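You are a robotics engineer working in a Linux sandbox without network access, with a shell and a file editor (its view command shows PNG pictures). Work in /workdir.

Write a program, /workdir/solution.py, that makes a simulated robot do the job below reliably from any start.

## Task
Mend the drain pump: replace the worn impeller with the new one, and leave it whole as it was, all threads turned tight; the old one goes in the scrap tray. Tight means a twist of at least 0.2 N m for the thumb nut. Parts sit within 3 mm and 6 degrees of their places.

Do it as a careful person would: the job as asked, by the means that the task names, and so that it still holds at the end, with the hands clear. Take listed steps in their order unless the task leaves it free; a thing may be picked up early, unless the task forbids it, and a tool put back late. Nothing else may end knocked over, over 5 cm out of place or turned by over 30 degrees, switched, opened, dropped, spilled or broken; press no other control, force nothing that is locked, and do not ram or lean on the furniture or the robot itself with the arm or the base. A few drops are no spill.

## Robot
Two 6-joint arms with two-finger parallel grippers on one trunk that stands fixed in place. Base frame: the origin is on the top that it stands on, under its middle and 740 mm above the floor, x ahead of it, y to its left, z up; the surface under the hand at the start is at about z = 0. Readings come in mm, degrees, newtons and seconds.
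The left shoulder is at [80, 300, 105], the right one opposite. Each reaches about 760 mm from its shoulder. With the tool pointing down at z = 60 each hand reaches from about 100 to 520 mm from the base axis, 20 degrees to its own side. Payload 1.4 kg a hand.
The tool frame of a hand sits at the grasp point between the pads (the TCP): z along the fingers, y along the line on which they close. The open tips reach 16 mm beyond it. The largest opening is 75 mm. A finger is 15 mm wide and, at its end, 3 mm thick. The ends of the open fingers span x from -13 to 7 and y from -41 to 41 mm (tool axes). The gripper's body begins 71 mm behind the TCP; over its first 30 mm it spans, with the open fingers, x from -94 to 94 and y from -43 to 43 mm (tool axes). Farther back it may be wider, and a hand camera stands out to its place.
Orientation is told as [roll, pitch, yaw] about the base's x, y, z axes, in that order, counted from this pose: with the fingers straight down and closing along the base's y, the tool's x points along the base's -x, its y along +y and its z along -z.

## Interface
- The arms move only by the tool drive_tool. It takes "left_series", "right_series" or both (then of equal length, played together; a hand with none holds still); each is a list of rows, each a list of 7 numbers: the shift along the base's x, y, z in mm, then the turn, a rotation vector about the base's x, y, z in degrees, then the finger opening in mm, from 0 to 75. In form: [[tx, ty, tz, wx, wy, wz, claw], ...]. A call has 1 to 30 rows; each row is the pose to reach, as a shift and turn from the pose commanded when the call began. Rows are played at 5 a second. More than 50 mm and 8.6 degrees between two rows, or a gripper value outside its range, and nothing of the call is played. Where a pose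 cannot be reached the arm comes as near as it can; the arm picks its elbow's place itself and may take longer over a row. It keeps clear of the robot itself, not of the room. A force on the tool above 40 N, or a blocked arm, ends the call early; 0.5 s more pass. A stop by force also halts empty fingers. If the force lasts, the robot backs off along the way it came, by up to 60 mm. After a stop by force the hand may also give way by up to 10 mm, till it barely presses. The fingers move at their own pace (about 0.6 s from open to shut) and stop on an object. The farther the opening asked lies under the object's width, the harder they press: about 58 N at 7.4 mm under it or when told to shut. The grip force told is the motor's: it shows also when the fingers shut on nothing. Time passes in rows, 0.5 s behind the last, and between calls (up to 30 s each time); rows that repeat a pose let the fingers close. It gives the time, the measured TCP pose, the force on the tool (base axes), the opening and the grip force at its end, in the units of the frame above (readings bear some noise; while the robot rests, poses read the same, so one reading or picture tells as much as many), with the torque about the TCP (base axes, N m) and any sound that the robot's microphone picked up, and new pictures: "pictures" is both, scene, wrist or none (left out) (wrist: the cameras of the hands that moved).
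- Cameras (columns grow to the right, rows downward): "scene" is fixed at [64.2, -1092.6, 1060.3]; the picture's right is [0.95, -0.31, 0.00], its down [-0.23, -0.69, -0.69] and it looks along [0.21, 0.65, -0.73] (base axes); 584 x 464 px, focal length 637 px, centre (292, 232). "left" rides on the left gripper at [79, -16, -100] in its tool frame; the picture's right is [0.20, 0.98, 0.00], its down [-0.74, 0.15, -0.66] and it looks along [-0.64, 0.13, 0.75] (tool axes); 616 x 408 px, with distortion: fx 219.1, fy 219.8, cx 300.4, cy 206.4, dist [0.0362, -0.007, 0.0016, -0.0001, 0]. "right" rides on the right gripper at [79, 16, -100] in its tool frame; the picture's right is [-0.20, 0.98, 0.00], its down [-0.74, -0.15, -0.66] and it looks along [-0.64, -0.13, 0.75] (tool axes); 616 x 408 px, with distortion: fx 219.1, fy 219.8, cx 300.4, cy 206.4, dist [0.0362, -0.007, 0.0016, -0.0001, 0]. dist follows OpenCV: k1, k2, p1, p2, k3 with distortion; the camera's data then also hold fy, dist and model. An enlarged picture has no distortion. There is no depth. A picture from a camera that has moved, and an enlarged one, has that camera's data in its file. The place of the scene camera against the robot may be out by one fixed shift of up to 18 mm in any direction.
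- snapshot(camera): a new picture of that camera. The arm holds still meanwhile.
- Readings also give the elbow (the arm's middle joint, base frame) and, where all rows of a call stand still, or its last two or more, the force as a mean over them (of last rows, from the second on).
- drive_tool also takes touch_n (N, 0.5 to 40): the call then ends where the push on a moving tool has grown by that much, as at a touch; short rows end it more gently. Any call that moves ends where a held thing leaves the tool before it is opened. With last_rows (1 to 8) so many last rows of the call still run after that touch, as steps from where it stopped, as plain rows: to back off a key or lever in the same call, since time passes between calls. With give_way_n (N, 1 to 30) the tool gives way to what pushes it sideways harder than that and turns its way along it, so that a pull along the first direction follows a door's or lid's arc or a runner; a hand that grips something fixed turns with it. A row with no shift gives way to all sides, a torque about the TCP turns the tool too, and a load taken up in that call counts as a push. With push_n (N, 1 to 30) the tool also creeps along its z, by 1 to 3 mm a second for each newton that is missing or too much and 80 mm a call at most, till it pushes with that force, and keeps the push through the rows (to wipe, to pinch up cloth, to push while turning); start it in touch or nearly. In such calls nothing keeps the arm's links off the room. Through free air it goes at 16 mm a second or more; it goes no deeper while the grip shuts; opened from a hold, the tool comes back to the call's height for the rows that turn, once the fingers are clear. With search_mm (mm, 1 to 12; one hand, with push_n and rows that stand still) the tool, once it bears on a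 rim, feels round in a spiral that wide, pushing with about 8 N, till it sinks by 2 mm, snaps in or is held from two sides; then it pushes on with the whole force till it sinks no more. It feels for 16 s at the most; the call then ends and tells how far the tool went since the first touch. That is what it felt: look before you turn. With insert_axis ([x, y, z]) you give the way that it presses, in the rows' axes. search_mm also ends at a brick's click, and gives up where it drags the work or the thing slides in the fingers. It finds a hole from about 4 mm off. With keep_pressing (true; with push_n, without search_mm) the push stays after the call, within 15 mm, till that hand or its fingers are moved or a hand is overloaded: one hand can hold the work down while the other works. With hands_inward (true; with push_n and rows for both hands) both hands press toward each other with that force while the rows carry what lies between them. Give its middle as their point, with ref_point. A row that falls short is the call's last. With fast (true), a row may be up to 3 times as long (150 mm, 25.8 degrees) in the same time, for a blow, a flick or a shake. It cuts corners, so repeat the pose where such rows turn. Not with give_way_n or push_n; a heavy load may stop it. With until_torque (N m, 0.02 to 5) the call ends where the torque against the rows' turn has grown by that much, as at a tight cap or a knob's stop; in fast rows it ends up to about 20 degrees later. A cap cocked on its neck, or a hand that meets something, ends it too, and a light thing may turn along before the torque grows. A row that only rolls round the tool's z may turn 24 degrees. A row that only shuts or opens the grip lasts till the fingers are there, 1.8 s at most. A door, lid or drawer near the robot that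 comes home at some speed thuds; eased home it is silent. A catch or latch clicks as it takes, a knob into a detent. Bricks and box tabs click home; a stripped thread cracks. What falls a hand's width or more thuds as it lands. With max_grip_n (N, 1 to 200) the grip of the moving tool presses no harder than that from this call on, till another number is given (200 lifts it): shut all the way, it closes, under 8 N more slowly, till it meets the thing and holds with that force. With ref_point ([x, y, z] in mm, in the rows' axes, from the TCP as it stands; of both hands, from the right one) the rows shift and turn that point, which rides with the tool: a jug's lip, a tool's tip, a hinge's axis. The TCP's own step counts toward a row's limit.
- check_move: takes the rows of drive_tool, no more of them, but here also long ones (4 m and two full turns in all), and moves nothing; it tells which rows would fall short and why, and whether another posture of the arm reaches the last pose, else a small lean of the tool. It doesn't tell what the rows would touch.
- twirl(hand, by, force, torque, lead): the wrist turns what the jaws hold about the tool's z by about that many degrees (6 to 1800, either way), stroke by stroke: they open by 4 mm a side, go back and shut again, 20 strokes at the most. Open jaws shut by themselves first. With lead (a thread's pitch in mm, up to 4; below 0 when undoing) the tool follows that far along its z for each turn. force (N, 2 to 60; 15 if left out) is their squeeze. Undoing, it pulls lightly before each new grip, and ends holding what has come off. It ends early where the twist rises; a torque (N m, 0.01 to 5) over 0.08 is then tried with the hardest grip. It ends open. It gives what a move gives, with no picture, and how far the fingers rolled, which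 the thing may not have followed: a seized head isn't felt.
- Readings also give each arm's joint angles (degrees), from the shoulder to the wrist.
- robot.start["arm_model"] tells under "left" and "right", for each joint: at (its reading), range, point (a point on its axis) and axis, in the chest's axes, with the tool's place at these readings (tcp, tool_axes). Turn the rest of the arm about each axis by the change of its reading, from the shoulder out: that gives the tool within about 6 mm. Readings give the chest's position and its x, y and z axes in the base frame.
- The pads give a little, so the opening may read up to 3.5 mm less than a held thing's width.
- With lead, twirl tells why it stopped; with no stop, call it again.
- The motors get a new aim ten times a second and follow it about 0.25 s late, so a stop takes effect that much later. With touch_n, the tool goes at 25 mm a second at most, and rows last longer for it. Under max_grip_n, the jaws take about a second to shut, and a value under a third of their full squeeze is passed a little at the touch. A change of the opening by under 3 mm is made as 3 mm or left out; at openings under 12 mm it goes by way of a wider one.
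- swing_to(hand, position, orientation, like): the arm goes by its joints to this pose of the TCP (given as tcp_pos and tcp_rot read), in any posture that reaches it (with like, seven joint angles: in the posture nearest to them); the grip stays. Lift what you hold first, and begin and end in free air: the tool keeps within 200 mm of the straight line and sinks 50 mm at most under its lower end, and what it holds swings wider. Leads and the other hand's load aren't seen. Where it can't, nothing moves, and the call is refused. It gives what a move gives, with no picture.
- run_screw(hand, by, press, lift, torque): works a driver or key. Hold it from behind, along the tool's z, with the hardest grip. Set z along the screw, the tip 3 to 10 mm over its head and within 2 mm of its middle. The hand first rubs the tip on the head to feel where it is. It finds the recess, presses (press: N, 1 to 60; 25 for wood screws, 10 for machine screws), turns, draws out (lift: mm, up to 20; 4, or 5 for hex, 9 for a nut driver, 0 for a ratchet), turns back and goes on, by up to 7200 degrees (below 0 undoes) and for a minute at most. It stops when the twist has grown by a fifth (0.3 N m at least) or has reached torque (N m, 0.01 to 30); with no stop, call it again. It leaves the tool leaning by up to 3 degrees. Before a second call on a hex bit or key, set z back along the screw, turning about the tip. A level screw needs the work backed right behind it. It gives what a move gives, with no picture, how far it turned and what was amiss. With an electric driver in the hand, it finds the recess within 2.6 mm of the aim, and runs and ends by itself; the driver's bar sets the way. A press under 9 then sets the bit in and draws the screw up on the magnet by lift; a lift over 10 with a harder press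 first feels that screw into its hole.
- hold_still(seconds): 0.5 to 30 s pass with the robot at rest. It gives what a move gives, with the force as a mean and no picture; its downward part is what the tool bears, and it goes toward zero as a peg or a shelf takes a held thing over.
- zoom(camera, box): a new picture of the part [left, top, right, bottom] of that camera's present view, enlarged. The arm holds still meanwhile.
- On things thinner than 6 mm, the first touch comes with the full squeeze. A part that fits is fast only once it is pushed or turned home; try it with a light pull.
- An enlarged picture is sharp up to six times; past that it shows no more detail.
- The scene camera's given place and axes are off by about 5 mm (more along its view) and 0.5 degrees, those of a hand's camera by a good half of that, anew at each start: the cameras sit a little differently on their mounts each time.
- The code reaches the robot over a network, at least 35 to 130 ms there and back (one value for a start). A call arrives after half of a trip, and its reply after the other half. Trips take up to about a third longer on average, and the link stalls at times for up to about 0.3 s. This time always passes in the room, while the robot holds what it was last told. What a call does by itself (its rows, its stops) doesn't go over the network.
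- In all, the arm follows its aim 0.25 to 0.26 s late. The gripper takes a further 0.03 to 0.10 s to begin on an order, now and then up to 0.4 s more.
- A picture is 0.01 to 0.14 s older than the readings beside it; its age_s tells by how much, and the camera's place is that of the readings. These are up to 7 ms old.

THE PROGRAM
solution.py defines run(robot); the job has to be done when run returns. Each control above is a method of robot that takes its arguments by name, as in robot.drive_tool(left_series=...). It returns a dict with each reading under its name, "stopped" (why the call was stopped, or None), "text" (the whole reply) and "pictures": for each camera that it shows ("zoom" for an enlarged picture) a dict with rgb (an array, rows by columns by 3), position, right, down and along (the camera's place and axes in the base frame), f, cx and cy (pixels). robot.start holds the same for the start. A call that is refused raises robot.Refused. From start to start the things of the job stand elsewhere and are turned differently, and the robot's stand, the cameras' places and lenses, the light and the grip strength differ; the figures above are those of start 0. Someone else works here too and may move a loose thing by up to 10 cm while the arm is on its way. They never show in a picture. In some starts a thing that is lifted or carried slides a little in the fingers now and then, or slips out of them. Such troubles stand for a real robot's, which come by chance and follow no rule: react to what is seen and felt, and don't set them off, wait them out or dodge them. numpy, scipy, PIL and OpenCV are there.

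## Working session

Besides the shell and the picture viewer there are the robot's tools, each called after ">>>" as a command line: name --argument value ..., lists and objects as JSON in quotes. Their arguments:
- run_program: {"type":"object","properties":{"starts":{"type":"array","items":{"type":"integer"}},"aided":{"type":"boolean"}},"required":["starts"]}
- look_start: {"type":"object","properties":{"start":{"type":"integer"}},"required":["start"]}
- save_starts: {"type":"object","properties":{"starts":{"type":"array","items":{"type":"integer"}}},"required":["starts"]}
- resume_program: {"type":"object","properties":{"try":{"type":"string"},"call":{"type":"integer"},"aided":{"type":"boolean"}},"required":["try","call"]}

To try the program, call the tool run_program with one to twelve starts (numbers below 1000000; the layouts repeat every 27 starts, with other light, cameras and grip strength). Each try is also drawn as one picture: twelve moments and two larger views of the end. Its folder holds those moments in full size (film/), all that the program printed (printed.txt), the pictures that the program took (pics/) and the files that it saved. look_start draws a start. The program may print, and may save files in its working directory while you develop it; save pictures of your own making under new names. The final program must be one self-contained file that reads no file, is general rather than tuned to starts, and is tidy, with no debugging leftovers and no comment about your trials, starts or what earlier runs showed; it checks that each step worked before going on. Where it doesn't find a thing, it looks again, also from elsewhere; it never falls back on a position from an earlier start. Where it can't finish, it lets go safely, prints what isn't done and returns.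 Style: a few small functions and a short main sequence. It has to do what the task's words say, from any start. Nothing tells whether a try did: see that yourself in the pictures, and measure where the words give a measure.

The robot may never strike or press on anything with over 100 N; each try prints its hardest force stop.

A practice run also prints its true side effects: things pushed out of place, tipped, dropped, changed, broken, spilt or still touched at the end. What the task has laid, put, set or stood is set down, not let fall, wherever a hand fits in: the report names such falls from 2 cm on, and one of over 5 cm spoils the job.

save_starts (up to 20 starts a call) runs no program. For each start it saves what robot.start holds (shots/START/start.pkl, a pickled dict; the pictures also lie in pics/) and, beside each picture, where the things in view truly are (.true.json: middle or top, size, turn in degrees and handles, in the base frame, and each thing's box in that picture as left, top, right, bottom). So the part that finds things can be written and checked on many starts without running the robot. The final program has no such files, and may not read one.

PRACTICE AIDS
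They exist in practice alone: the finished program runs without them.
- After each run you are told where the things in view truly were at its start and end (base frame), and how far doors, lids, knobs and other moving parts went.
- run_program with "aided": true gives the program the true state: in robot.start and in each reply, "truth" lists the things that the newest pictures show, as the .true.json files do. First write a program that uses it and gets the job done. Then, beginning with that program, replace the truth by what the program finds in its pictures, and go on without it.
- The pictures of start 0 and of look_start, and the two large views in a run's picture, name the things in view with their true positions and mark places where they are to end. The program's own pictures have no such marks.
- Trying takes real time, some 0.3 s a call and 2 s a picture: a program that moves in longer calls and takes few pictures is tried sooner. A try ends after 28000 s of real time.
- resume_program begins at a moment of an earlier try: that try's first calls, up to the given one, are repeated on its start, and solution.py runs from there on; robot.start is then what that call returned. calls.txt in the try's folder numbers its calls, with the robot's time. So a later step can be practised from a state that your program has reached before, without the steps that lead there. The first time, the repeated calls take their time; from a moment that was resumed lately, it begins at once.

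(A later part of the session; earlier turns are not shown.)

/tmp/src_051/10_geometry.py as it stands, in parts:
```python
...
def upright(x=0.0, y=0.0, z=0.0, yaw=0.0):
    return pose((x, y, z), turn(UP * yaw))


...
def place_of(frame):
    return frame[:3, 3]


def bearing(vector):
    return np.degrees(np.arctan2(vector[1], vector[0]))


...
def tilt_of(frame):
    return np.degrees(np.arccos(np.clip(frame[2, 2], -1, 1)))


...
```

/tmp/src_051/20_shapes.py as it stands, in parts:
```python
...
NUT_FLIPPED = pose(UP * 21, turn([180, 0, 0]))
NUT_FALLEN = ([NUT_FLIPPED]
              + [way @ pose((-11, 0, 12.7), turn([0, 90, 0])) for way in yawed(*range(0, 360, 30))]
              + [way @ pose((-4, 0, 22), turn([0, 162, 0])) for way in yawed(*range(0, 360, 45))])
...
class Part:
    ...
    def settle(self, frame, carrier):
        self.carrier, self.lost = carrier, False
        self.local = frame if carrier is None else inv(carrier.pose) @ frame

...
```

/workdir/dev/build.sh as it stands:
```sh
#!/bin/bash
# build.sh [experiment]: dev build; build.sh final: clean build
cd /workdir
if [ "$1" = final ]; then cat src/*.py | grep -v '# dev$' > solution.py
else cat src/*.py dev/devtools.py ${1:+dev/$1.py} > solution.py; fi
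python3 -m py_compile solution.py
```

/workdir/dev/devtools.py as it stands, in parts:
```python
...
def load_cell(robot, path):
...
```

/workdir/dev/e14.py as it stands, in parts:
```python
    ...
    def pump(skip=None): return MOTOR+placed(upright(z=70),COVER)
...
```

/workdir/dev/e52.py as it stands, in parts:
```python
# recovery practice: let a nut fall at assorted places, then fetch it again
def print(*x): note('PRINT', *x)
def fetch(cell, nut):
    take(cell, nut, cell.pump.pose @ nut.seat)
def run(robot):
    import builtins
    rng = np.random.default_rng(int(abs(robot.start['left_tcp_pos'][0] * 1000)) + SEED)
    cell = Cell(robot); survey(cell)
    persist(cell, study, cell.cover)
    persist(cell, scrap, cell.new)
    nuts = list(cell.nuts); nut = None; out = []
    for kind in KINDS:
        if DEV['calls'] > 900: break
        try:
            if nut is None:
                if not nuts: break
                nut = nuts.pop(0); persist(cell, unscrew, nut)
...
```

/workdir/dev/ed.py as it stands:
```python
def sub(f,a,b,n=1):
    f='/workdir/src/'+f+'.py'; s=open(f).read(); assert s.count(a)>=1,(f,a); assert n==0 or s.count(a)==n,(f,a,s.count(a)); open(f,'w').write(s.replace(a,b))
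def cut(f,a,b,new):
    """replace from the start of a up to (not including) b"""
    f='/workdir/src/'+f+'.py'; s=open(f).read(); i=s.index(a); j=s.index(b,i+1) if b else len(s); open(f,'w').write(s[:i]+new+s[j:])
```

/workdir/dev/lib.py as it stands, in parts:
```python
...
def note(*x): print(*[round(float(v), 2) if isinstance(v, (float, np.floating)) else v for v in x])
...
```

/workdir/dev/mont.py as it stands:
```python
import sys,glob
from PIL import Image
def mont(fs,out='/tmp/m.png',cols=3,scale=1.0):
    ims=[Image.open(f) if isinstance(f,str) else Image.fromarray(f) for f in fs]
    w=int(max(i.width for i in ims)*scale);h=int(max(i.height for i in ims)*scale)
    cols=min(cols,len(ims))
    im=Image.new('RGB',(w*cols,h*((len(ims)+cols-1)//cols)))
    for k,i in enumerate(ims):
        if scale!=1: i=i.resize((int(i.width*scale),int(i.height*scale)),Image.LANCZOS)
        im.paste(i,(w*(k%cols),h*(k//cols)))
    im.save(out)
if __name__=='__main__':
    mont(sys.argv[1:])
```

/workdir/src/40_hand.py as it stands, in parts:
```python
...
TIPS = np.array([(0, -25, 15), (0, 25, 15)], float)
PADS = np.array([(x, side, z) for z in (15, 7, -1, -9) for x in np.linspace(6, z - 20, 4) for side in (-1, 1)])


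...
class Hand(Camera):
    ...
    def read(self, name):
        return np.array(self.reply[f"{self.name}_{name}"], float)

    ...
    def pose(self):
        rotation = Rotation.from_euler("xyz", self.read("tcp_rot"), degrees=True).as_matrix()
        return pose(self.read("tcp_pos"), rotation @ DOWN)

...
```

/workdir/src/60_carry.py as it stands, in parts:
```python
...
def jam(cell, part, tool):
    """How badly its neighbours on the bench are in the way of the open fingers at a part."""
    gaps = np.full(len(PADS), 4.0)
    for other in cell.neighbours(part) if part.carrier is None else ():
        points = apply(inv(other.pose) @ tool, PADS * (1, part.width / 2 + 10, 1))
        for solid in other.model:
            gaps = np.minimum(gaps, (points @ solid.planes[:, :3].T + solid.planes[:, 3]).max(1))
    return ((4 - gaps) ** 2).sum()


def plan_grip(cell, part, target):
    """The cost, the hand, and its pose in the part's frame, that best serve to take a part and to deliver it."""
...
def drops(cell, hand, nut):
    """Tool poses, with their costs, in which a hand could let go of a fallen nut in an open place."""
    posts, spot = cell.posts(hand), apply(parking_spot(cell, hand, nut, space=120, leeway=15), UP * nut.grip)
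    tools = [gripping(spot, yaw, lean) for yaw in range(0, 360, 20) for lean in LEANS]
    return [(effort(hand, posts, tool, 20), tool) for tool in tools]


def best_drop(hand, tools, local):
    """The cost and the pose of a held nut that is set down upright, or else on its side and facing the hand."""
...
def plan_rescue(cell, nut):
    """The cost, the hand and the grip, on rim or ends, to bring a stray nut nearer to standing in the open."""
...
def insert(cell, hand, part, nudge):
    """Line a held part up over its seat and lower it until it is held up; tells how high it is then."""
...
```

>>> run_program --starts '[0,2,5,7,10,14,19,23]' --aided true

```text
start 0: the program crashed; ended at 1 s after 1 calls; force stops 0; side effects: none; picture: runs/052_start0/film.png
truly, at the start (base frame, mm): drain pump motor middle [253.0, -267.0, 51.0], turned -95.0 degrees; new impeller middle [254.0, -454.0, 12.0], turned -139.0 degrees; pump cover middle [249.0, -267.0, 96.0], turned -95.0 degrees; thumb nut middle [309.0, -272.0, 99.0], turned -95.0 degrees; thumb nut middle [230.0, -216.0, 99.0], turned -95.0 degrees; thumb nut middle [220.0, -312.0, 99.0], turned -95.0 degrees; pump scrap top [424.0, -205.0, 4.0], turned -88.0 degrees; coiled drain hose middle [460.0, 260.0, 39.0], turned -90.0 degrees; scrap tray middle [424.0, -205.0, 14.0], turned -88.0 degrees; leaflet middle [663.0, -375.0, 133.0], turned -76.0 degrees
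truly, at the end (base frame, mm): drain pump motor middle [253.0, -267.0, 51.0], turned -95.0 degrees; new impeller middle [254.0, -454.0, 12.0], turned -139.0 degrees; pump cover middle [249.0, -267.0, 96.0], turned -95.0 degrees; thumb nut middle [309.0, -272.0, 99.0], turned -95.0 degrees; thumb nut middle [230.0, -216.0, 99.0], turned -95.0 degrees; thumb nut middle [220.0, -312.0, 99.0], turned -95.0 degrees; pump scrap top [424.0, -205.0, 4.0], turned -88.0 degrees; coiled drain hose middle [460.0, 260.0, 39.0], turned -90.0 degrees; scrap tray middle [424.0, -205.0, 14.0], turned -88.0 degrees; leaflet middle [663.0, -375.0, 133.0], turned -76.0 degrees
Traceback (most recent call last):
  File "solution.py", line 1582, in run
    cell = Cell(robot); survey(cell)
                        ~~~~~~^^^^^^
  File "solution.py", line 942, in survey
    hand.rise(40)
    ~~~~~~~~~^^^^
  File "solution.py", line 713, in rise
    self.play([raised(self.aim, height)], step=step)
    ~~~~~~~~~^^^^^^^^^^^^^^^^^^^^^^^^^^^^^^^^^^^^^^^
  File "solution.py", line 695, in play
    self.send(*zip(*rows[first:first + 30]))
    ~~~~~~~~~^^^^^^^^^^^^^^^^^^^^^^^^^^^^^^^
  File "solution.py", line 676, in send
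    trace(self, len(rows), fast)  # dev
    ~~~~~^^^^^^^^^^^^^^^^^^^^^^^
  File "solution.py", line 1532, in trace
    note('    .' if not extra.strip() else '  !!', DEV['calls'], h.reply['clock'], h.name[0], n, h.read('tcp_pos'), 'lag', place_of(h.pose) - place_of(h.aim), 'F', h.read('force'), 'T', (h.read('ft_torque') * 100).astype(int), 'gap', h.gap, float(h.read('gripper_force')), options or '', extra)
    ~~~~^^^^^^^^^^^^^^^^^^^^^^^^^^^^^^^^^^^^^^^^^^^^^^^^^^^^^^^^^^^^^^^^^^^^^^^^^^^^^^^^^^^^^^^^^^^^^^^^^^^^^^^^^^^^^^^^^^^^^^^^^^^^^^^^^^^^^^^^^^^^^^^^^^^^^^^^^^^^^^^^^^^^^^^^^^^^^^^^^^^^^^^^^^^^^^^^^^^^^^^^^^^^^^^^^^^^^^^^^^^^^^^^^^^^^^^^^^^^^^^^^^^^^^^^^^^^^^^^^^^^^^^^^^^^^^^^^^^^^^^^^^^^^^
  File "solution.py", line 1515, in note
    print(*[round(float(v), 2) if isinstance(v, (float, np.floating)) else v for v in x], file=f)
    ~~~~~^^^^^^^^^^^^^^^^^^^^^^^^^^^^^^^^^^^^^^^^^^^^^^^^^^^^^^^^^^^^^^^^^^^^^^^^^^^^^^^^^^^^^^^^
TypeError: print() got an unexpected keyword argument 'file'

start 2: the program crashed; ended at 1 s after 1 calls; force stops 0; side effects: none; picture: runs/052_start2/film.png
truly, at the start (base frame, mm): drain pump motor middle [216.0, -115.0, 51.0], turned -18.0 degrees; new impeller middle [479.0, -357.0, 12.0], turned -171.0 degrees; pump cover middle [215.0, -118.0, 96.0], turned -18.0 degrees; thumb nut middle [233.0, -61.0, 99.0], turned -18.0 degrees; thumb nut middle [161.0, -126.0, 99.0], turned -18.0 degrees; pump scrap top [430.0, -73.0, 4.0], turned -22.0 degrees; coiled drain hose middle [460.0, 310.0, 39.0], turned -90.0 degrees; scrap tray middle [430.0, -73.0, 14.0], turned -22.0 degrees; leaflet middle [676.0, -241.0, 133.0], turned -90.0 degrees; tool case middle [470.0, -730.0, 58.0], turned -2.0 degrees
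truly, at the end (base frame, mm): drain pump motor middle [216.0, -115.0, 51.0], turned -18.0 degrees; new impeller middle [479.0, -357.0, 12.0], turned -171.0 degrees; pump cover middle [215.0, -118.0, 96.0], turned -18.0 degrees; thumb nut middle [233.0, -61.0, 99.0], turned -18.0 degrees; thumb nut middle [161.0, -126.0, 99.0], turned -18.0 degrees; pump scrap top [430.0, -73.0, 4.0], turned -22.0 degrees; coiled drain hose middle [460.0, 310.0, 39.0], turned -90.0 degrees; scrap tray middle [430.0, -73.0, 14.0], turned -22.0 degrees; leaflet middle [676.0, -241.0, 133.0], turned -90.0 degrees; tool case middle [470.0, -730.0, 58.0], turned -2.0 degrees
Traceback (most recent call last):
  File "solution.py", line 1582, in run
    cell = Cell(robot); survey(cell)
                        ~~~~~~^^^^^^
  File "solution.py", line 942, in survey
    hand.rise(40)
    ~~~~~~~~~^^^^
  File "solution.py", line 713, in rise
    self.play([raised(self.aim, height)], step=step)
    ~~~~~~~~~^^^^^^^^^^^^^^^^^^^^^^^^^^^^^^^^^^^^^^^
  File "solution.py", line 695, in play
    self.send(*zip(*rows[first:first + 30]))
    ~~~~~~~~~^^^^^^^^^^^^^^^^^^^^^^^^^^^^^^^
  File "solution.py", line 676, in send
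    trace(self, len(rows), fast)  # dev
    ~~~~~^^^^^^^^^^^^^^^^^^^^^^^
  File "solution.py", line 1532, in trace
    note('    .' if not extra.strip() else '  !!', DEV['calls'], h.reply['clock'], h.name[0], n, h.read('tcp_pos'), 'lag', place_of(h.pose) - place_of(h.aim), 'F', h.read('force'), 'T', (h.read('ft_torque') * 100).astype(int), 'gap', h.gap, float(h.read('gripper_force')), options or '', extra)
    ~~~~^^^^^^^^^^^^^^^^^^^^^^^^^^^^^^^^^^^^^^^^^^^^^^^^^^^^^^^^^^^^^^^^^^^^^^^^^^^^^^^^^^^^^^^^^^^^^^^^^^^^^^^^^^^^^^^^^^^^^^^^^^^^^^^^^^^^^^^^^^^^^^^^^^^^^^^^^^^^^^^^^^^^^^^^^^^^^^^^^^^^^^^^^^^^^^^^^^^^^^^^^^^^^^^^^^^^^^^^^^^^^^^^^^^^^^^^^^^^^^^^^^^^^^^^^^^^^^^^^^^^^^^^^^^^^^^^^^^^^^^^^^^^^^
  File "solution.py", line 1515, in note
    print(*[round(float(v), 2) if isinstance(v, (float, np.floating)) else v for v in x], file=f)
    ~~~~~^^^^^^^^^^^^^^^^^^^^^^^^^^^^^^^^^^^^^^^^^^^^^^^^^^^^^^^^^^^^^^^^^^^^^^^^^^^^^^^^^^^^^^^^
TypeError: print() got an unexpected keyword argument 'file'

start 5: the program crashed; ended at 1 s after 1 calls; force stops 0; side effects: none; picture: runs/052_start5/film.png
truly, at the start (base frame, mm): drain pump motor middle [456.0, -314.0, 51.0], turned -106.0 degrees; new impeller middle [245.0, -280.0, 12.0], turned 28.0 degrees; pump cover middle [452.0, -314.0, 96.0], turned -106.0 degrees; thumb nut middle [510.0, -330.0, 99.0], turned -106.0 degrees; thumb nut middle [442.0, -260.0, 99.0], turned -106.0 degrees; thumb nut middle [416.0, -354.0, 99.0], turned -105.0 degrees; pump scrap top [395.0, -99.0, 4.0], turned -111.0 degrees; coiled drain hose middle [460.0, 210.0, 39.0], turned -90.0 degrees; tool case middle [470.0, -830.0, 58.0], turned -2.0 degrees; scrap tray middle [395.0, -99.0, 14.0], turned -111.0 degrees
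truly, at the end (base frame, mm): drain pump motor middle [456.0, -314.0, 51.0], turned -106.0 degrees; new impeller middle [245.0, -280.0, 12.0], turned 28.0 degrees; pump cover middle [452.0, -314.0, 96.0], turned -106.0 degrees; thumb nut middle [510.0, -330.0, 99.0], turned -106.0 degrees; thumb nut middle [442.0, -260.0, 99.0], turned -106.0 degrees; thumb nut middle [416.0, -354.0, 99.0], turned -105.0 degrees; pump scrap top [395.0, -99.0, 4.0], turned -111.0 degrees; coiled drain hose middle [460.0, 210.0, 39.0], turned -90.0 degrees; tool case middle [470.0, -830.0, 58.0], turned -2.0 degrees; scrap tray middle [395.0, -99.0, 14.0], turned -111.0 degrees
Traceback (most recent call last):
  File "solution.py", line 1582, in run
    cell = Cell(robot); survey(cell)
                        ~~~~~~^^^^^^
  File "solution.py", line 942, in survey
    hand.rise(40)
    ~~~~~~~~~^^^^
  File "solution.py", line 713, in rise
    self.play([raised(self.aim, height)], step=step)
    ~~~~~~~~~^^^^^^^^^^^^^^^^^^^^^^^^^^^^^^^^^^^^^^^
  File "solution.py", line 695, in play
    self.send(*zip(*rows[first:first + 30]))
    ~~~~~~~~~^^^^^^^^^^^^^^^^^^^^^^^^^^^^^^^
  File "solution.py", line 676, in send
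    trace(self, len(rows), fast)  # dev
    ~~~~~^^^^^^^^^^^^^^^^^^^^^^^
  File "solution.py", line 1532, in trace
    note('    .' if not extra.strip() else '  !!', DEV['calls'], h.reply['clock'], h.name[0], n, h.read('tcp_pos'), 'lag', place_of(h.pose) - place_of(h.aim), 'F', h.read('force'), 'T', (h.read('ft_torque') * 100).astype(int), 'gap', h.gap, float(h.read('gripper_force')), options or '', extra)
    ~~~~^^^^^^^^^^^^^^^^^^^^^^^^^^^^^^^^^^^^^^^^^^^^^^^^^^^^^^^^^^^^^^^^^^^^^^^^^^^^^^^^^^^^^^^^^^^^^^^^^^^^^^^^^^^^^^^^^^^^^^^^^^^^^^^^^^^^^^^^^^^^^^^^^^^^^^^^^^^^^^^^^^^^^^^^^^^^^^^^^^^^^^^^^^^^^^^^^^^^^^^^^^^^^^^^^^^^^^^^^^^^^^^^^^^^^^^^^^^^^^^^^^^^^^^^^^^^^^^^^^^^^^^^^^^^^^^^^^^^^^^^^^^^^^
  File "solution.py", line 1515, in note
    print(*[round(float(v), 2) if isinstance(v, (float, np.floating)) else v for v in x], file=f)
    ~~~~~^^^^^^^^^^^^^^^^^^^^^^^^^^^^^^^^^^^^^^^^^^^^^^^^^^^^^^^^^^^^^^^^^^^^^^^^^^^^^^^^^^^^^^^^
TypeError: print() got an unexpected keyword argument 'file'

start 7: the program crashed; ended at 1 s after 1 calls; force stops 0; side effects: none; picture: runs/052_start7/film.png
truly, at the start (base frame, mm): drain pump motor middle [379.0, -368.0, 51.0], turned -144.0 degrees; new impeller middle [382.0, -564.0, 12.0], turned -25.0 degrees; pump cover middle [377.0, -365.0, 96.0], turned -144.0 degrees; thumb nut middle [412.0, -413.0, 99.0], turned -144.0 degrees; thumb nut middle [402.0, -317.0, 99.0], turned -144.0 degrees; thumb nut middle [324.0, -374.0, 99.0], turned -144.0 degrees; pump scrap top [285.0, -120.0, 4.0], turned -104.0 degrees; coiled drain hose middle [460.0, 210.0, 39.0], turned -90.0 degrees; tool case middle [470.0, -830.0, 58.0], turned -2.0 degrees; scrap tray middle [285.0, -120.0, 14.0], turned -104.0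 degrees
truly, at the end (base frame, mm): drain pump motor middle [379.0, -368.0, 51.0], turned -144.0 degrees; new impeller middle [382.0, -564.0, 12.0], turned -25.0 degrees; pump cover middle [377.0, -365.0, 96.0], turned -144.0 degrees; thumb nut middle [412.0, -413.0, 99.0], turned -144.0 degrees; thumb nut middle [402.0, -317.0, 99.0], turned -144.0 degrees; thumb nut middle [324.0, -374.0, 99.0], turned -144.0 degrees; pump scrap top [285.0, -120.0, 4.0], turned -104.0 degrees; coiled drain hose middle [460.0, 210.0, 39.0], turned -90.0 degrees; tool case middle [470.0, -830.0, 58.0], turned -2.0 degrees
Traceback (most recent call last):
  File "solution.py", line 1582, in run
    cell = Cell(robot); survey(cell)
                        ~~~~~~^^^^^^
  File "solution.py", line 942, in survey
    hand.rise(40)
    ~~~~~~~~~^^^^
  File "solution.py", line 713, in rise
    self.play([raised(self.aim, height)], step=step)
    ~~~~~~~~~^^^^^^^^^^^^^^^^^^^^^^^^^^^^^^^^^^^^^^^
  File "solution.py", line 695, in play
    self.send(*zip(*rows[first:first + 30]))
    ~~~~~~~~~^^^^^^^^^^^^^^^^^^^^^^^^^^^^^^^
  File "solution.py", line 676, in send
    trace(self, len(rows), fast)  # dev
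    ~~~~~^^^^^^^^^^^^^^^^^^^^^^^
  File "solution.py", line 1532, in trace
    note('    .' if not extra.strip() else '  !!', DEV['calls'], h.reply['clock'], h.name[0], n, h.read('tcp_pos'), 'lag', place_of(h.pose) - place_of(h.aim), 'F', h.read('force'), 'T', (h.read('ft_torque') * 100).astype(int), 'gap', h.gap, float(h.read('gripper_force')), options or '', extra)
    ~~~~^^^^^^^^^^^^^^^^^^^^^^^^^^^^^^^^^^^^^^^^^^^^^^^^^^^^^^^^^^^^^^^^^^^^^^^^^^^^^^^^^^^^^^^^^^^^^^^^^^^^^^^^^^^^^^^^^^^^^^^^^^^^^^^^^^^^^^^^^^^^^^^^^^^^^^^^^^^^^^^^^^^^^^^^^^^^^^^^^^^^^^^^^^^^^^^^^^^^^^^^^^^^^^^^^^^^^^^^^^^^^^^^^^^^^^^^^^^^^^^^^^^^^^^^^^^^^^^^^^^^^^^^^^^^^^^^^^^^^^^^^^^^^^
  File "solution.py", line 1515, in note
    print(*[round(float(v), 2) if isinstance(v, (float, np.floating)) else v for v in x], file=f)
    ~~~~~^^^^^^^^^^^^^^^^^^^^^^^^^^^^^^^^^^^^^^^^^^^^^^^^^^^^^^^^^^^^^^^^^^^^^^^^^^^^^^^^^^^^^^^^
TypeError: print() got an unexpected keyword argument 'file'

start 10: the program crashed; ended at 1 s after 1 calls; force stops 0; side effects: none; picture: runs/052_start10/film.png
truly, at the start (base frame, mm): drain pump motor middle [302.0, 135.0, 51.0], turned 21.0 degrees; new impeller middle [458.0, 190.0, 12.0], turned 178.0 degrees; pump cover middle [304.0, 132.0, 96.0], turned 21.0 degrees; thumb nut middle [282.0, 187.0, 99.0], turned 21.0 degrees; thumb nut middle [267.0, 91.0, 99.0], turned 21.0 degrees; thumb nut middle [358.0, 127.0, 99.0], turned 21.0 degrees; pump scrap top [224.0, -88.0, 4.0], turned -29.0 degrees; leaflet middle [379.0, 359.0, 133.0], turned -2.0 degrees; scrap tray middle [224.0, -88.0, 14.0], turned -29.0 degrees
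truly, at the end (base frame, mm): drain pump motor middle [302.0, 135.0, 51.0], turned 21.0 degrees; new impeller middle [458.0, 190.0, 12.0], turned 178.0 degrees; pump cover middle [304.0, 132.0, 96.0], turned 21.0 degrees; thumb nut middle [282.0, 187.0, 99.0], turned 21.0 degrees; thumb nut middle [267.0, 91.0, 99.0], turned 21.0 degrees; thumb nut middle [358.0, 127.0, 99.0], turned 21.0 degrees; pump scrap top [224.0, -88.0, 4.0], turned -29.0 degrees; leaflet middle [379.0, 359.0, 133.0], turned -2.0 degrees; scrap tray middle [224.0, -88.0, 14.0], turned -29.0 degrees
Traceback (most recent call last):
  File "solution.py", line 1582, in run
    cell = Cell(robot); survey(cell)
                        ~~~~~~^^^^^^
  File "solution.py", line 942, in survey
    hand.rise(40)
    ~~~~~~~~~^^^^
  File "solution.py", line 713, in rise
    self.play([raised(self.aim, height)], step=step)
    ~~~~~~~~~^^^^^^^^^^^^^^^^^^^^^^^^^^^^^^^^^^^^^^^
  File "solution.py", line 695, in play
    self.send(*zip(*rows[first:first + 30]))
    ~~~~~~~~~^^^^^^^^^^^^^^^^^^^^^^^^^^^^^^^
  File "solution.py", line 676, in send
    trace(self, len(rows), fast)  # dev
    ~~~~~^^^^^^^^^^^^^^^^^^^^^^^
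  File "solution.py", line 1532, in trace
    note('    .' if not extra.strip() else '  !!', DEV['calls'], h.reply['clock'], h.name[0], n, h.read('tcp_pos'), 'lag', place_of(h.pose) - place_of(h.aim), 'F', h.read('force'), 'T', (h.read('ft_torque') * 100).astype(int), 'gap', h.gap, float(h.read('gripper_force')), options or '', extra)
    ~~~~^^^^^^^^^^^^^^^^^^^^^^^^^^^^^^^^^^^^^^^^^^^^^^^^^^^^^^^^^^^^^^^^^^^^^^^^^^^^^^^^^^^^^^^^^^^^^^^^^^^^^^^^^^^^^^^^^^^^^^^^^^^^^^^^^^^^^^^^^^^^^^^^^^^^^^^^^^^^^^^^^^^^^^^^^^^^^^^^^^^^^^^^^^^^^^^^^^^^^^^^^^^^^^^^^^^^^^^^^^^^^^^^^^^^^^^^^^^^^^^^^^^^^^^^^^^^^^^^^^^^^^^^^^^^^^^^^^^^^^^^^^^^^^
  File "solution.py", line 1515, in note
    print(*[round(float(v), 2) if isinstance(v, (float, np.floating)) else v for v in x], file=f)
    ~~~~~^^^^^^^^^^^^^^^^^^^^^^^^^^^^^^^^^^^^^^^^^^^^^^^^^^^^^^^^^^^^^^^^^^^^^^^^^^^^^^^^^^^^^^^^
TypeError: print() got an unexpected keyword argument 'file'

start 14: the program crashed; ended at 1 s after 1 calls; force stops 0; side effects: none; picture: runs/052_start14/film.png
truly, at the start (base frame, mm): drain pump motor middle [368.0, -318.0, 51.0], turned -118.0 degrees; new impeller middle [419.0, -577.0, 12.0], turned 163.0 degrees; pump cover middle [365.0, -317.0, 96.0], turned -118.0 degrees; thumb nut middle [418.0, -344.0, 99.0], turned -118.0 degrees; thumb nut middle [366.0, -262.0, 99.0], turned -118.0 degrees; thumb nut middle [321.0, -348.0, 99.0], turned -118.0 degrees; pump scrap top [307.0, -112.0, 4.0], turned -121.0 degrees; coiled drain hose middle [460.0, 210.0, 39.0], turned -90.0 degrees; tool case middle [470.0, -830.0, 58.0], turned -2.0 degrees; scrap tray middle [307.0, -112.0, 14.0], turned -121.0 degrees
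truly, at the end (base frame, mm): drain pump motor middle [368.0, -318.0, 51.0], turned -118.0 degrees; new impeller middle [419.0, -577.0, 12.0], turned 163.0 degrees; pump cover middle [365.0, -317.0, 96.0], turned -118.0 degrees; thumb nut middle [418.0, -344.0, 99.0], turned -118.0 degrees; thumb nut middle [366.0, -262.0, 99.0], turned -118.0 degrees; thumb nut middle [321.0, -348.0, 99.0], turned -118.0 degrees; pump scrap top [307.0, -112.0, 4.0], turned -121.0 degrees; coiled drain hose middle [460.0, 210.0, 39.0], turned -90.0 degrees; tool case middle [470.0, -830.0, 58.0], turned -2.0 degrees; scrap tray middle [307.0, -112.0, 14.0], turned -121.0 degrees
Traceback (most recent call last):
  File "solution.py", line 1582, in run
    cell = Cell(robot); survey(cell)
                        ~~~~~~^^^^^^
  File "solution.py", line 942, in survey
    hand.rise(40)
    ~~~~~~~~~^^^^
  File "solution.py", line 713, in rise
    self.play([raised(self.aim, height)], step=step)
    ~~~~~~~~~^^^^^^^^^^^^^^^^^^^^^^^^^^^^^^^^^^^^^^^
  File "solution.py", line 695, in play
    self.send(*zip(*rows[first:first + 30]))
    ~~~~~~~~~^^^^^^^^^^^^^^^^^^^^^^^^^^^^^^^
  File "solution.py", line 676, in send
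    trace(self, len(rows), fast)  # dev
    ~~~~~^^^^^^^^^^^^^^^^^^^^^^^
  File "solution.py", line 1532, in trace
    note('    .' if not extra.strip() else '  !!', DEV['calls'], h.reply['clock'], h.name[0], n, h.read('tcp_pos'), 'lag', place_of(h.pose) - place_of(h.aim), 'F', h.read('force'), 'T', (h.read('ft_torque') * 100).astype(int), 'gap', h.gap, float(h.read('gripper_force')), options or '', extra)
    ~~~~^^^^^^^^^^^^^^^^^^^^^^^^^^^^^^^^^^^^^^^^^^^^^^^^^^^^^^^^^^^^^^^^^^^^^^^^^^^^^^^^^^^^^^^^^^^^^^^^^^^^^^^^^^^^^^^^^^^^^^^^^^^^^^^^^^^^^^^^^^^^^^^^^^^^^^^^^^^^^^^^^^^^^^^^^^^^^^^^^^^^^^^^^^^^^^^^^^^^^^^^^^^^^^^^^^^^^^^^^^^^^^^^^^^^^^^^^^^^^^^^^^^^^^^^^^^^^^^^^^^^^^^^^^^^^^^^^^^^^^^^^^^^^^
  File "solution.py", line 1515, in note
    print(*[round(float(v), 2) if isinstance(v, (float, np.floating)) else v for v in x], file=f)
    ~~~~~^^^^^^^^^^^^^^^^^^^^^^^^^^^^^^^^^^^^^^^^^^^^^^^^^^^^^^^^^^^^^^^^^^^^^^^^^^^^^^^^^^^^^^^^
TypeError: print() got an unexpected keyword argument 'file'

start 19: the program crashed; ended at 1 s after 1 calls; force stops 0; side effects: none; picture: runs/052_start19/film.png
truly, at the start (base frame, mm): drain pump motor middle [345.0, -144.0, 51.0], turned -149.0 degrees; new impeller middle [300.0, 79.0, 12.0], turned 113.0 degrees; pump cover middle [343.0, -141.0, 96.0], turned -149.0 degrees; thumb nut middle [374.0, -192.0, 99.0], turned -149.0 degrees; thumb nut middle [372.0, -95.0, 99.0], turned -149.0 degrees; thumb nut middle [289.0, -145.0, 99.0], turned -149.0 degrees; worn impeller middle [345.0, -144.0, 82.0], turned -149.0 degrees; pump scrap top [567.0, 34.0, 4.0], turned 97.0 degrees; leaflet middle [352.0, -363.0, 133.0], turned -179.0 degrees; scrap tray middle [567.0, 34.0, 14.0], turned 97.0 degrees
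truly, at the end (base frame, mm): drain pump motor middle [345.0, -144.0, 51.0], turned -149.0 degrees; new impeller middle [300.0, 79.0, 12.0], turned 113.0 degrees; pump cover middle [343.0, -141.0, 96.0], turned -149.0 degrees; thumb nut middle [374.0, -192.0, 99.0], turned -149.0 degrees; thumb nut middle [372.0, -95.0, 99.0], turned -149.0 degrees; thumb nut middle [289.0, -145.0, 99.0], turned -149.0 degrees; worn impeller middle [345.0, -144.0, 82.0], turned -149.0 degrees; pump scrap top [567.0, 34.0, 4.0], turned 97.0 degrees; leaflet middle [352.0, -363.0, 133.0], turned -179.0 degrees; scrap tray middle [567.0, 34.0, 14.0], turned 97.0 degrees
Traceback (most recent call last):
  File "solution.py", line 1582, in run
    cell = Cell(robot); survey(cell)
                        ~~~~~~^^^^^^
  File "solution.py", line 942, in survey
    hand.rise(40)
    ~~~~~~~~~^^^^
  File "solution.py", line 713, in rise
    self.play([raised(self.aim, height)], step=step)
    ~~~~~~~~~^^^^^^^^^^^^^^^^^^^^^^^^^^^^^^^^^^^^^^^
  File "solution.py", line 695, in play
    self.send(*zip(*rows[first:first + 30]))
    ~~~~~~~~~^^^^^^^^^^^^^^^^^^^^^^^^^^^^^^^
  File "solution.py", line 676, in send
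    trace(self, len(rows), fast)  # dev
    ~~~~~^^^^^^^^^^^^^^^^^^^^^^^
  File "solution.py", line 1532, in trace
    note('    .' if not extra.strip() else '  !!', DEV['calls'], h.reply['clock'], h.name[0], n, h.read('tcp_pos'), 'lag', place_of(h.pose) - place_of(h.aim), 'F', h.read('force'), 'T', (h.read('ft_torque') * 100).astype(int), 'gap', h.gap, float(h.read('gripper_force')), options or '', extra)
    ~~~~^^^^^^^^^^^^^^^^^^^^^^^^^^^^^^^^^^^^^^^^^^^^^^^^^^^^^^^^^^^^^^^^^^^^^^^^^^^^^^^^^^^^^^^^^^^^^^^^^^^^^^^^^^^^^^^^^^^^^^^^^^^^^^^^^^^^^^^^^^^^^^^^^^^^^^^^^^^^^^^^^^^^^^^^^^^^^^^^^^^^^^^^^^^^^^^^^^^^^^^^^^^^^^^^^^^^^^^^^^^^^^^^^^^^^^^^^^^^^^^^^^^^^^^^^^^^^^^^^^^^^^^^^^^^^^^^^^^^^^^^^^^^^^
  File "solution.py", line 1515, in note
    print(*[round(float(v), 2) if isinstance(v, (float, np.floating)) else v for v in x], file=f)
    ~~~~~^^^^^^^^^^^^^^^^^^^^^^^^^^^^^^^^^^^^^^^^^^^^^^^^^^^^^^^^^^^^^^^^^^^^^^^^^^^^^^^^^^^^^^^^
TypeError: print() got an unexpected keyword argument 'file'

start 23: the program crashed; ended at 1 s after 1 calls; force stops 0; side effects: none; picture: runs/052_start23/film.png
truly, at the start (base frame, mm): drain pump motor middle [382.0, -119.0, 51.0], turned -135.0 degrees; new impeller middle [245.0, -20.0, 12.0], turned 56.0 degrees; pump cover middle [380.0, -116.0, 96.0], turned -135.0 degrees; thumb nut middle [422.0, -158.0, 99.0], turned -135.0 degrees; thumb nut middle [397.0, -64.0, 99.0], turned -135.0 degrees; thumb nut middle [328.0, -133.0, 99.0], turned -135.0 degrees; leaflet middle [431.0, -352.0, 133.0], turned -135.0 degrees; scrap tray middle [330.0, 144.0, 14.0], turned -109.0 degrees; coiled drain hose middle [686.0, 247.0, 39.0], turned -135.0 degrees
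truly, at the end (base frame, mm): drain pump motor middle [382.0, -119.0, 51.0], turned -135.0 degrees; new impeller middle [245.0, -20.0, 12.0], turned 56.0 degrees; pump cover middle [380.0, -116.0, 96.0], turned -135.0 degrees; thumb nut middle [422.0, -158.0, 99.0], turned -135.0 degrees; thumb nut middle [397.0, -64.0, 99.0], turned -135.0 degrees; thumb nut middle [328.0, -133.0, 99.0], turned -135.0 degrees; leaflet middle [431.0, -352.0, 133.0], turned -135.0 degrees; scrap tray middle [330.0, 144.0, 14.0], turned -109.0 degrees; coiled drain hose middle [686.0, 247.0, 39.0], turned -135.0 degrees
Traceback (most recent call last):
  File "solution.py", line 1582, in run
    cell = Cell(robot); survey(cell)
                        ~~~~~~^^^^^^
  File "solution.py", line 942, in survey
    hand.rise(40)
    ~~~~~~~~~^^^^
  File "solution.py", line 713, in rise
    self.play([raised(self.aim, height)], step=step)
    ~~~~~~~~~^^^^^^^^^^^^^^^^^^^^^^^^^^^^^^^^^^^^^^^
  File "solution.py", line 695, in play
    self.send(*zip(*rows[first:first + 30]))
    ~~~~~~~~~^^^^^^^^^^^^^^^^^^^^^^^^^^^^^^^
  File "solution.py", line 676, in send
    trace(self, len(rows), fast)  # dev
    ~~~~~^^^^^^^^^^^^^^^^^^^^^^^
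  File "solution.py", line 1532, in trace
    note('    .' if not extra.strip() else '  !!', DEV['calls'], h.reply['clock'], h.name[0], n, h.read('tcp_pos'), 'lag', place_of(h.pose) - place_of(h.aim), 'F', h.read('force'), 'T', (h.read('ft_torque') * 100).astype(int), 'gap', h.gap, float(h.read('gripper_force')), options or '', extra)
    ~~~~^^^^^^^^^^^^^^^^^^^^^^^^^^^^^^^^^^^^^^^^^^^^^^^^^^^^^^^^^^^^^^^^^^^^^^^^^^^^^^^^^^^^^^^^^^^^^^^^^^^^^^^^^^^^^^^^^^^^^^^^^^^^^^^^^^^^^^^^^^^^^^^^^^^^^^^^^^^^^^^^^^^^^^^^^^^^^^^^^^^^^^^^^^^^^^^^^^^^^^^^^^^^^^^^^^^^^^^^^^^^^^^^^^^^^^^^^^^^^^^^^^^^^^^^^^^^^^^^^^^^^^^^^^^^^^^^^^^^^^^^^^^^^^
  File "solution.py", line 1515, in note
    print(*[round(float(v), 2) if isinstance(v, (float, np.floating)) else v for v in x], file=f)
    ~~~~~^^^^^^^^^^^^^^^^^^^^^^^^^^^^^^^^^^^^^^^^^^^^^^^^^^^^^^^^^^^^^^^^^^^^^^^^^^^^^^^^^^^^^^^^
TypeError: print() got an unexpected keyword argument 'file'
```

```bash
cd /workdir; python3 - <<'E'
s=open('dev/e52.py').read()
s=s.replace("def print(*x): note('PRINT', *x)\n","import builtins, traceback\ndef print(*x, file=None):\n    if file: builtins.print(*x, file=file)\n")
s=s.replace("def run(robot):\n    import builtins\n","def run(robot):\n    try: practice(robot)\n    except Exception: note(traceback.format_exc()); builtins.print('CRASH', traceback.format_exc()[-150:])\ndef practice(robot):\n")
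open('dev/e52.py','w').write(s)
E
cat > /tmp/t15.py <<'E'
exec(open('/workdir/dev/lib.py').read())
cell=load_cell(None,'/workdir/runs/050_start2021/cell0256.pkl'); nut=cell.nuts[0]
import time
lie=lambda x,y,yaw,z=0: upright(x,y,z,yaw)@NUT_FALLEN[1]
T=cell.tray.pose
for name,f in [('radial',lie(470,-60,30)),('near pump',lie(270,-180,29)),('tray wall',T@lie(43,0,90,4)),('tray wall2',T@lie(0,43,0,4)),('tray flipped',T@upright(40,40,4)@NUT_FLIPPED),('tray upright',T@upright(42,0,4)),('far left',upright(300,450)),('flip',upright(250,-300)@NUT_FLIPPED)]:
    nut.settle(f,None); t=time.time(); print('==',name)
    plan_grip(cell,nut,cell.pump.pose@nut.seat); c,h,g=plan_rescue(cell,nut)
    c2,end=best_drop(h,drops(cell,h,nut),inv(g)); print('   drop',round(c2),place_of(end),round(tilt_of(end)),'grip yaw rel tray',round(bearing((inv(T)@nut.pose@g)[:3,1])),round(time.time()-t,1))
E
python3 /tmp/t15.py; dev/build.sh e52
```

```text
== radial
 plan thumb nut 2810.3 left
 tumble 756.76 662.54 left 90.0 ends [-37.7  37.6  86.2  16.4  75.3  17. ] [471.4 -59.2  12.7] jam 51.56
   drop 94 [382.4 347.8  13. ] 90 grip yaw rel tray -39 1.5
== near pump
 plan thumb nut 2906.17 right
 tumble 215.6 118.32 left 90.0 ends [-67.   35.4  87.1  21.6  93.5  -4.8] [ 271.4 -179.2   12.7] jam 0.0
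   drop 97 [174.3  23.1  13. ] 90 grip yaw rel tray -40 1.5
== tray wall
 plan thumb nut 1220.08 right
 tumble 45.26 15.53 left 90.15 rim [-22.   -7.8 141.   10.8  90.5  -0.8] [353.6 182.6  16.3] jam 0.25
   drop 30 [222.   57.5   1. ] 18 grip yaw rel tray 0 1.4
== tray wall2
 plan thumb nut 393.66 left
 tumble 56.52 27.16 left 89.11 rim [-16.1   7.4 122.5  53.7  54.2  96.1] [300.1 158.9  15.5] jam 0.92
   drop 29 [222.2  57.6   0.9] 17 grip yaw rel tray -90 1.5
== tray flipped
 plan thumb nut 58720.8 right
 tumble 257.7 107.1 right 179.1 rim [63.  42.8 74.9 26.4 87.8  3.1] [316.7 193.7  11.8] jam 78.06
   drop 151 [160.9   2.7  17.1] 109 grip yaw rel tray 80 1.7
== tray upright
 plan thumb nut 47.06 right
 tumble 5.08 5.03 left 0.9 rim [-21.6   6.5 120.8  34.8  87.1   8.8] [354.7 181.1  16.2] jam 2.19
   drop 0 [225.1  60.2   0.4] 1 grip yaw rel tray -10 1.8
== far left
 plan thumb nut 112.55 left
 tumble 1.96 1.52 left 0.0 rim [ 35.5  15.  111.7  53.3  90.  -24.5] [300.  450.   12.6] jam 0.0
   drop 0 [225.   60.    0.4] 0 grip yaw rel tray 81 1.7
== flip
 plan thumb nut 62989.1 left
 tumble 239.37 20.94 right 180.0 rim [ 21.  -20.2 148.4  45.3  54.5  79. ] [ 250.  -300.     8.4] jam 0.0
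   drop 218 [ 330.8 -242.3   16.9] 108 grip yaw rel tray -39 1.7
```

```bash
cd /workdir; python3 - <<'E'
import sys; sys.path.insert(0,'dev')
from ed import *
sub('40_hand','''PADS = np.array([(x, side, z) for z in (15, 7, -1, -9) for x in np.linspace(6, z - 20, 4) for side in (-1, 1)])
''','''PAD_SWEEP = np.array([(x, share, z) for z in (15, 7, -1, -9) for x in np.linspace(6, z - 20, 4)
                      for share in (-1, -0.8, -0.6, 0.6, 0.8, 1)])  # y is a share of half the opening
''')
sub('60_carry','PADS','PAD_SWEEP',0)
sub('60_carry','in the way of the open fingers at a part','in the way of the fingers as they close on a part')
E
python3 /tmp/t15.py | grep -A3 tray; dev/build.sh e52
```

```text
   drop 94 [382.4 347.8  13. ] 90 grip yaw rel tray -39 1.5
== near pump
 plan thumb nut 2911.08 right
 tumble 215.6 118.32 left 90.0 ends [-67.   35.4  87.1  21.6  93.5  -4.8] [ 271.4 -179.2   12.7] jam 0.0
   drop 97 [174.3  23.1  13. ] 90 grip yaw rel tray -40 1.5
== tray wall
 plan thumb nut 1782.09 right
 tumble 102.05 7.75 left 90.15 ends [-29.3  14.5 111.5  54.1  90.   81.7] [353.6 182.6  16.3] jam 0.0
   drop 94 [233.1  50.3  13. ] 90 grip yaw rel tray -90 1.5
== tray wall2
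 plan thumb nut 819.58 left
 tumble 97.3 2.19 left 89.11 ends [-29.2  14.6 111.4  53.9  90.   -8.2] [300.1 158.9  15.5] jam 0.0
   drop 95 [229.3  48.1  12.8] 89 grip yaw rel tray 0 1.5
== tray flipped
 plan thumb nut 59220.64 right
 tumble 660.18 512.57 left 179.1 rim [-51.6   0.6 144.5  28.3 125.5 101.3] [316.7 193.7  11.8] jam 373.31
   drop 148 [213.7  56.   17.1] 109 grip yaw rel tray -130 1.7
== tray upright
 plan thumb nut 47.86 right
 tumble 23.12 22.68 left 0.9 rim [-29.6  13.4 112.9  53.8  90.   91.3] [354.7 181.1  16.2] jam 12.52
   drop 0 [225.   60.2   0.4] 1 grip yaw rel tray -100 1.8
== far left
 plan thumb nut 112.55 left
 tumble 1.96 1.52 left 0.0 rim [ 35.5  15.  111.7  53.3  90.  -24.5] [300.  450.   12.6] jam 0.0
   drop 0 [225.   60.    0.4] 0 grip yaw rel tray 81 1.7
== flip
 plan thumb nut 62989.1 left
 tumble 239.37 20.94 right 180.0 rim [ 21.  -20.2 148.4  45.3  54.5  79. ] [ 250.  -300.     8.4] jam 0.0
   drop 218 [ 330.8 -242.3   16.9] 108 grip yaw rel tray -39 1.7
```

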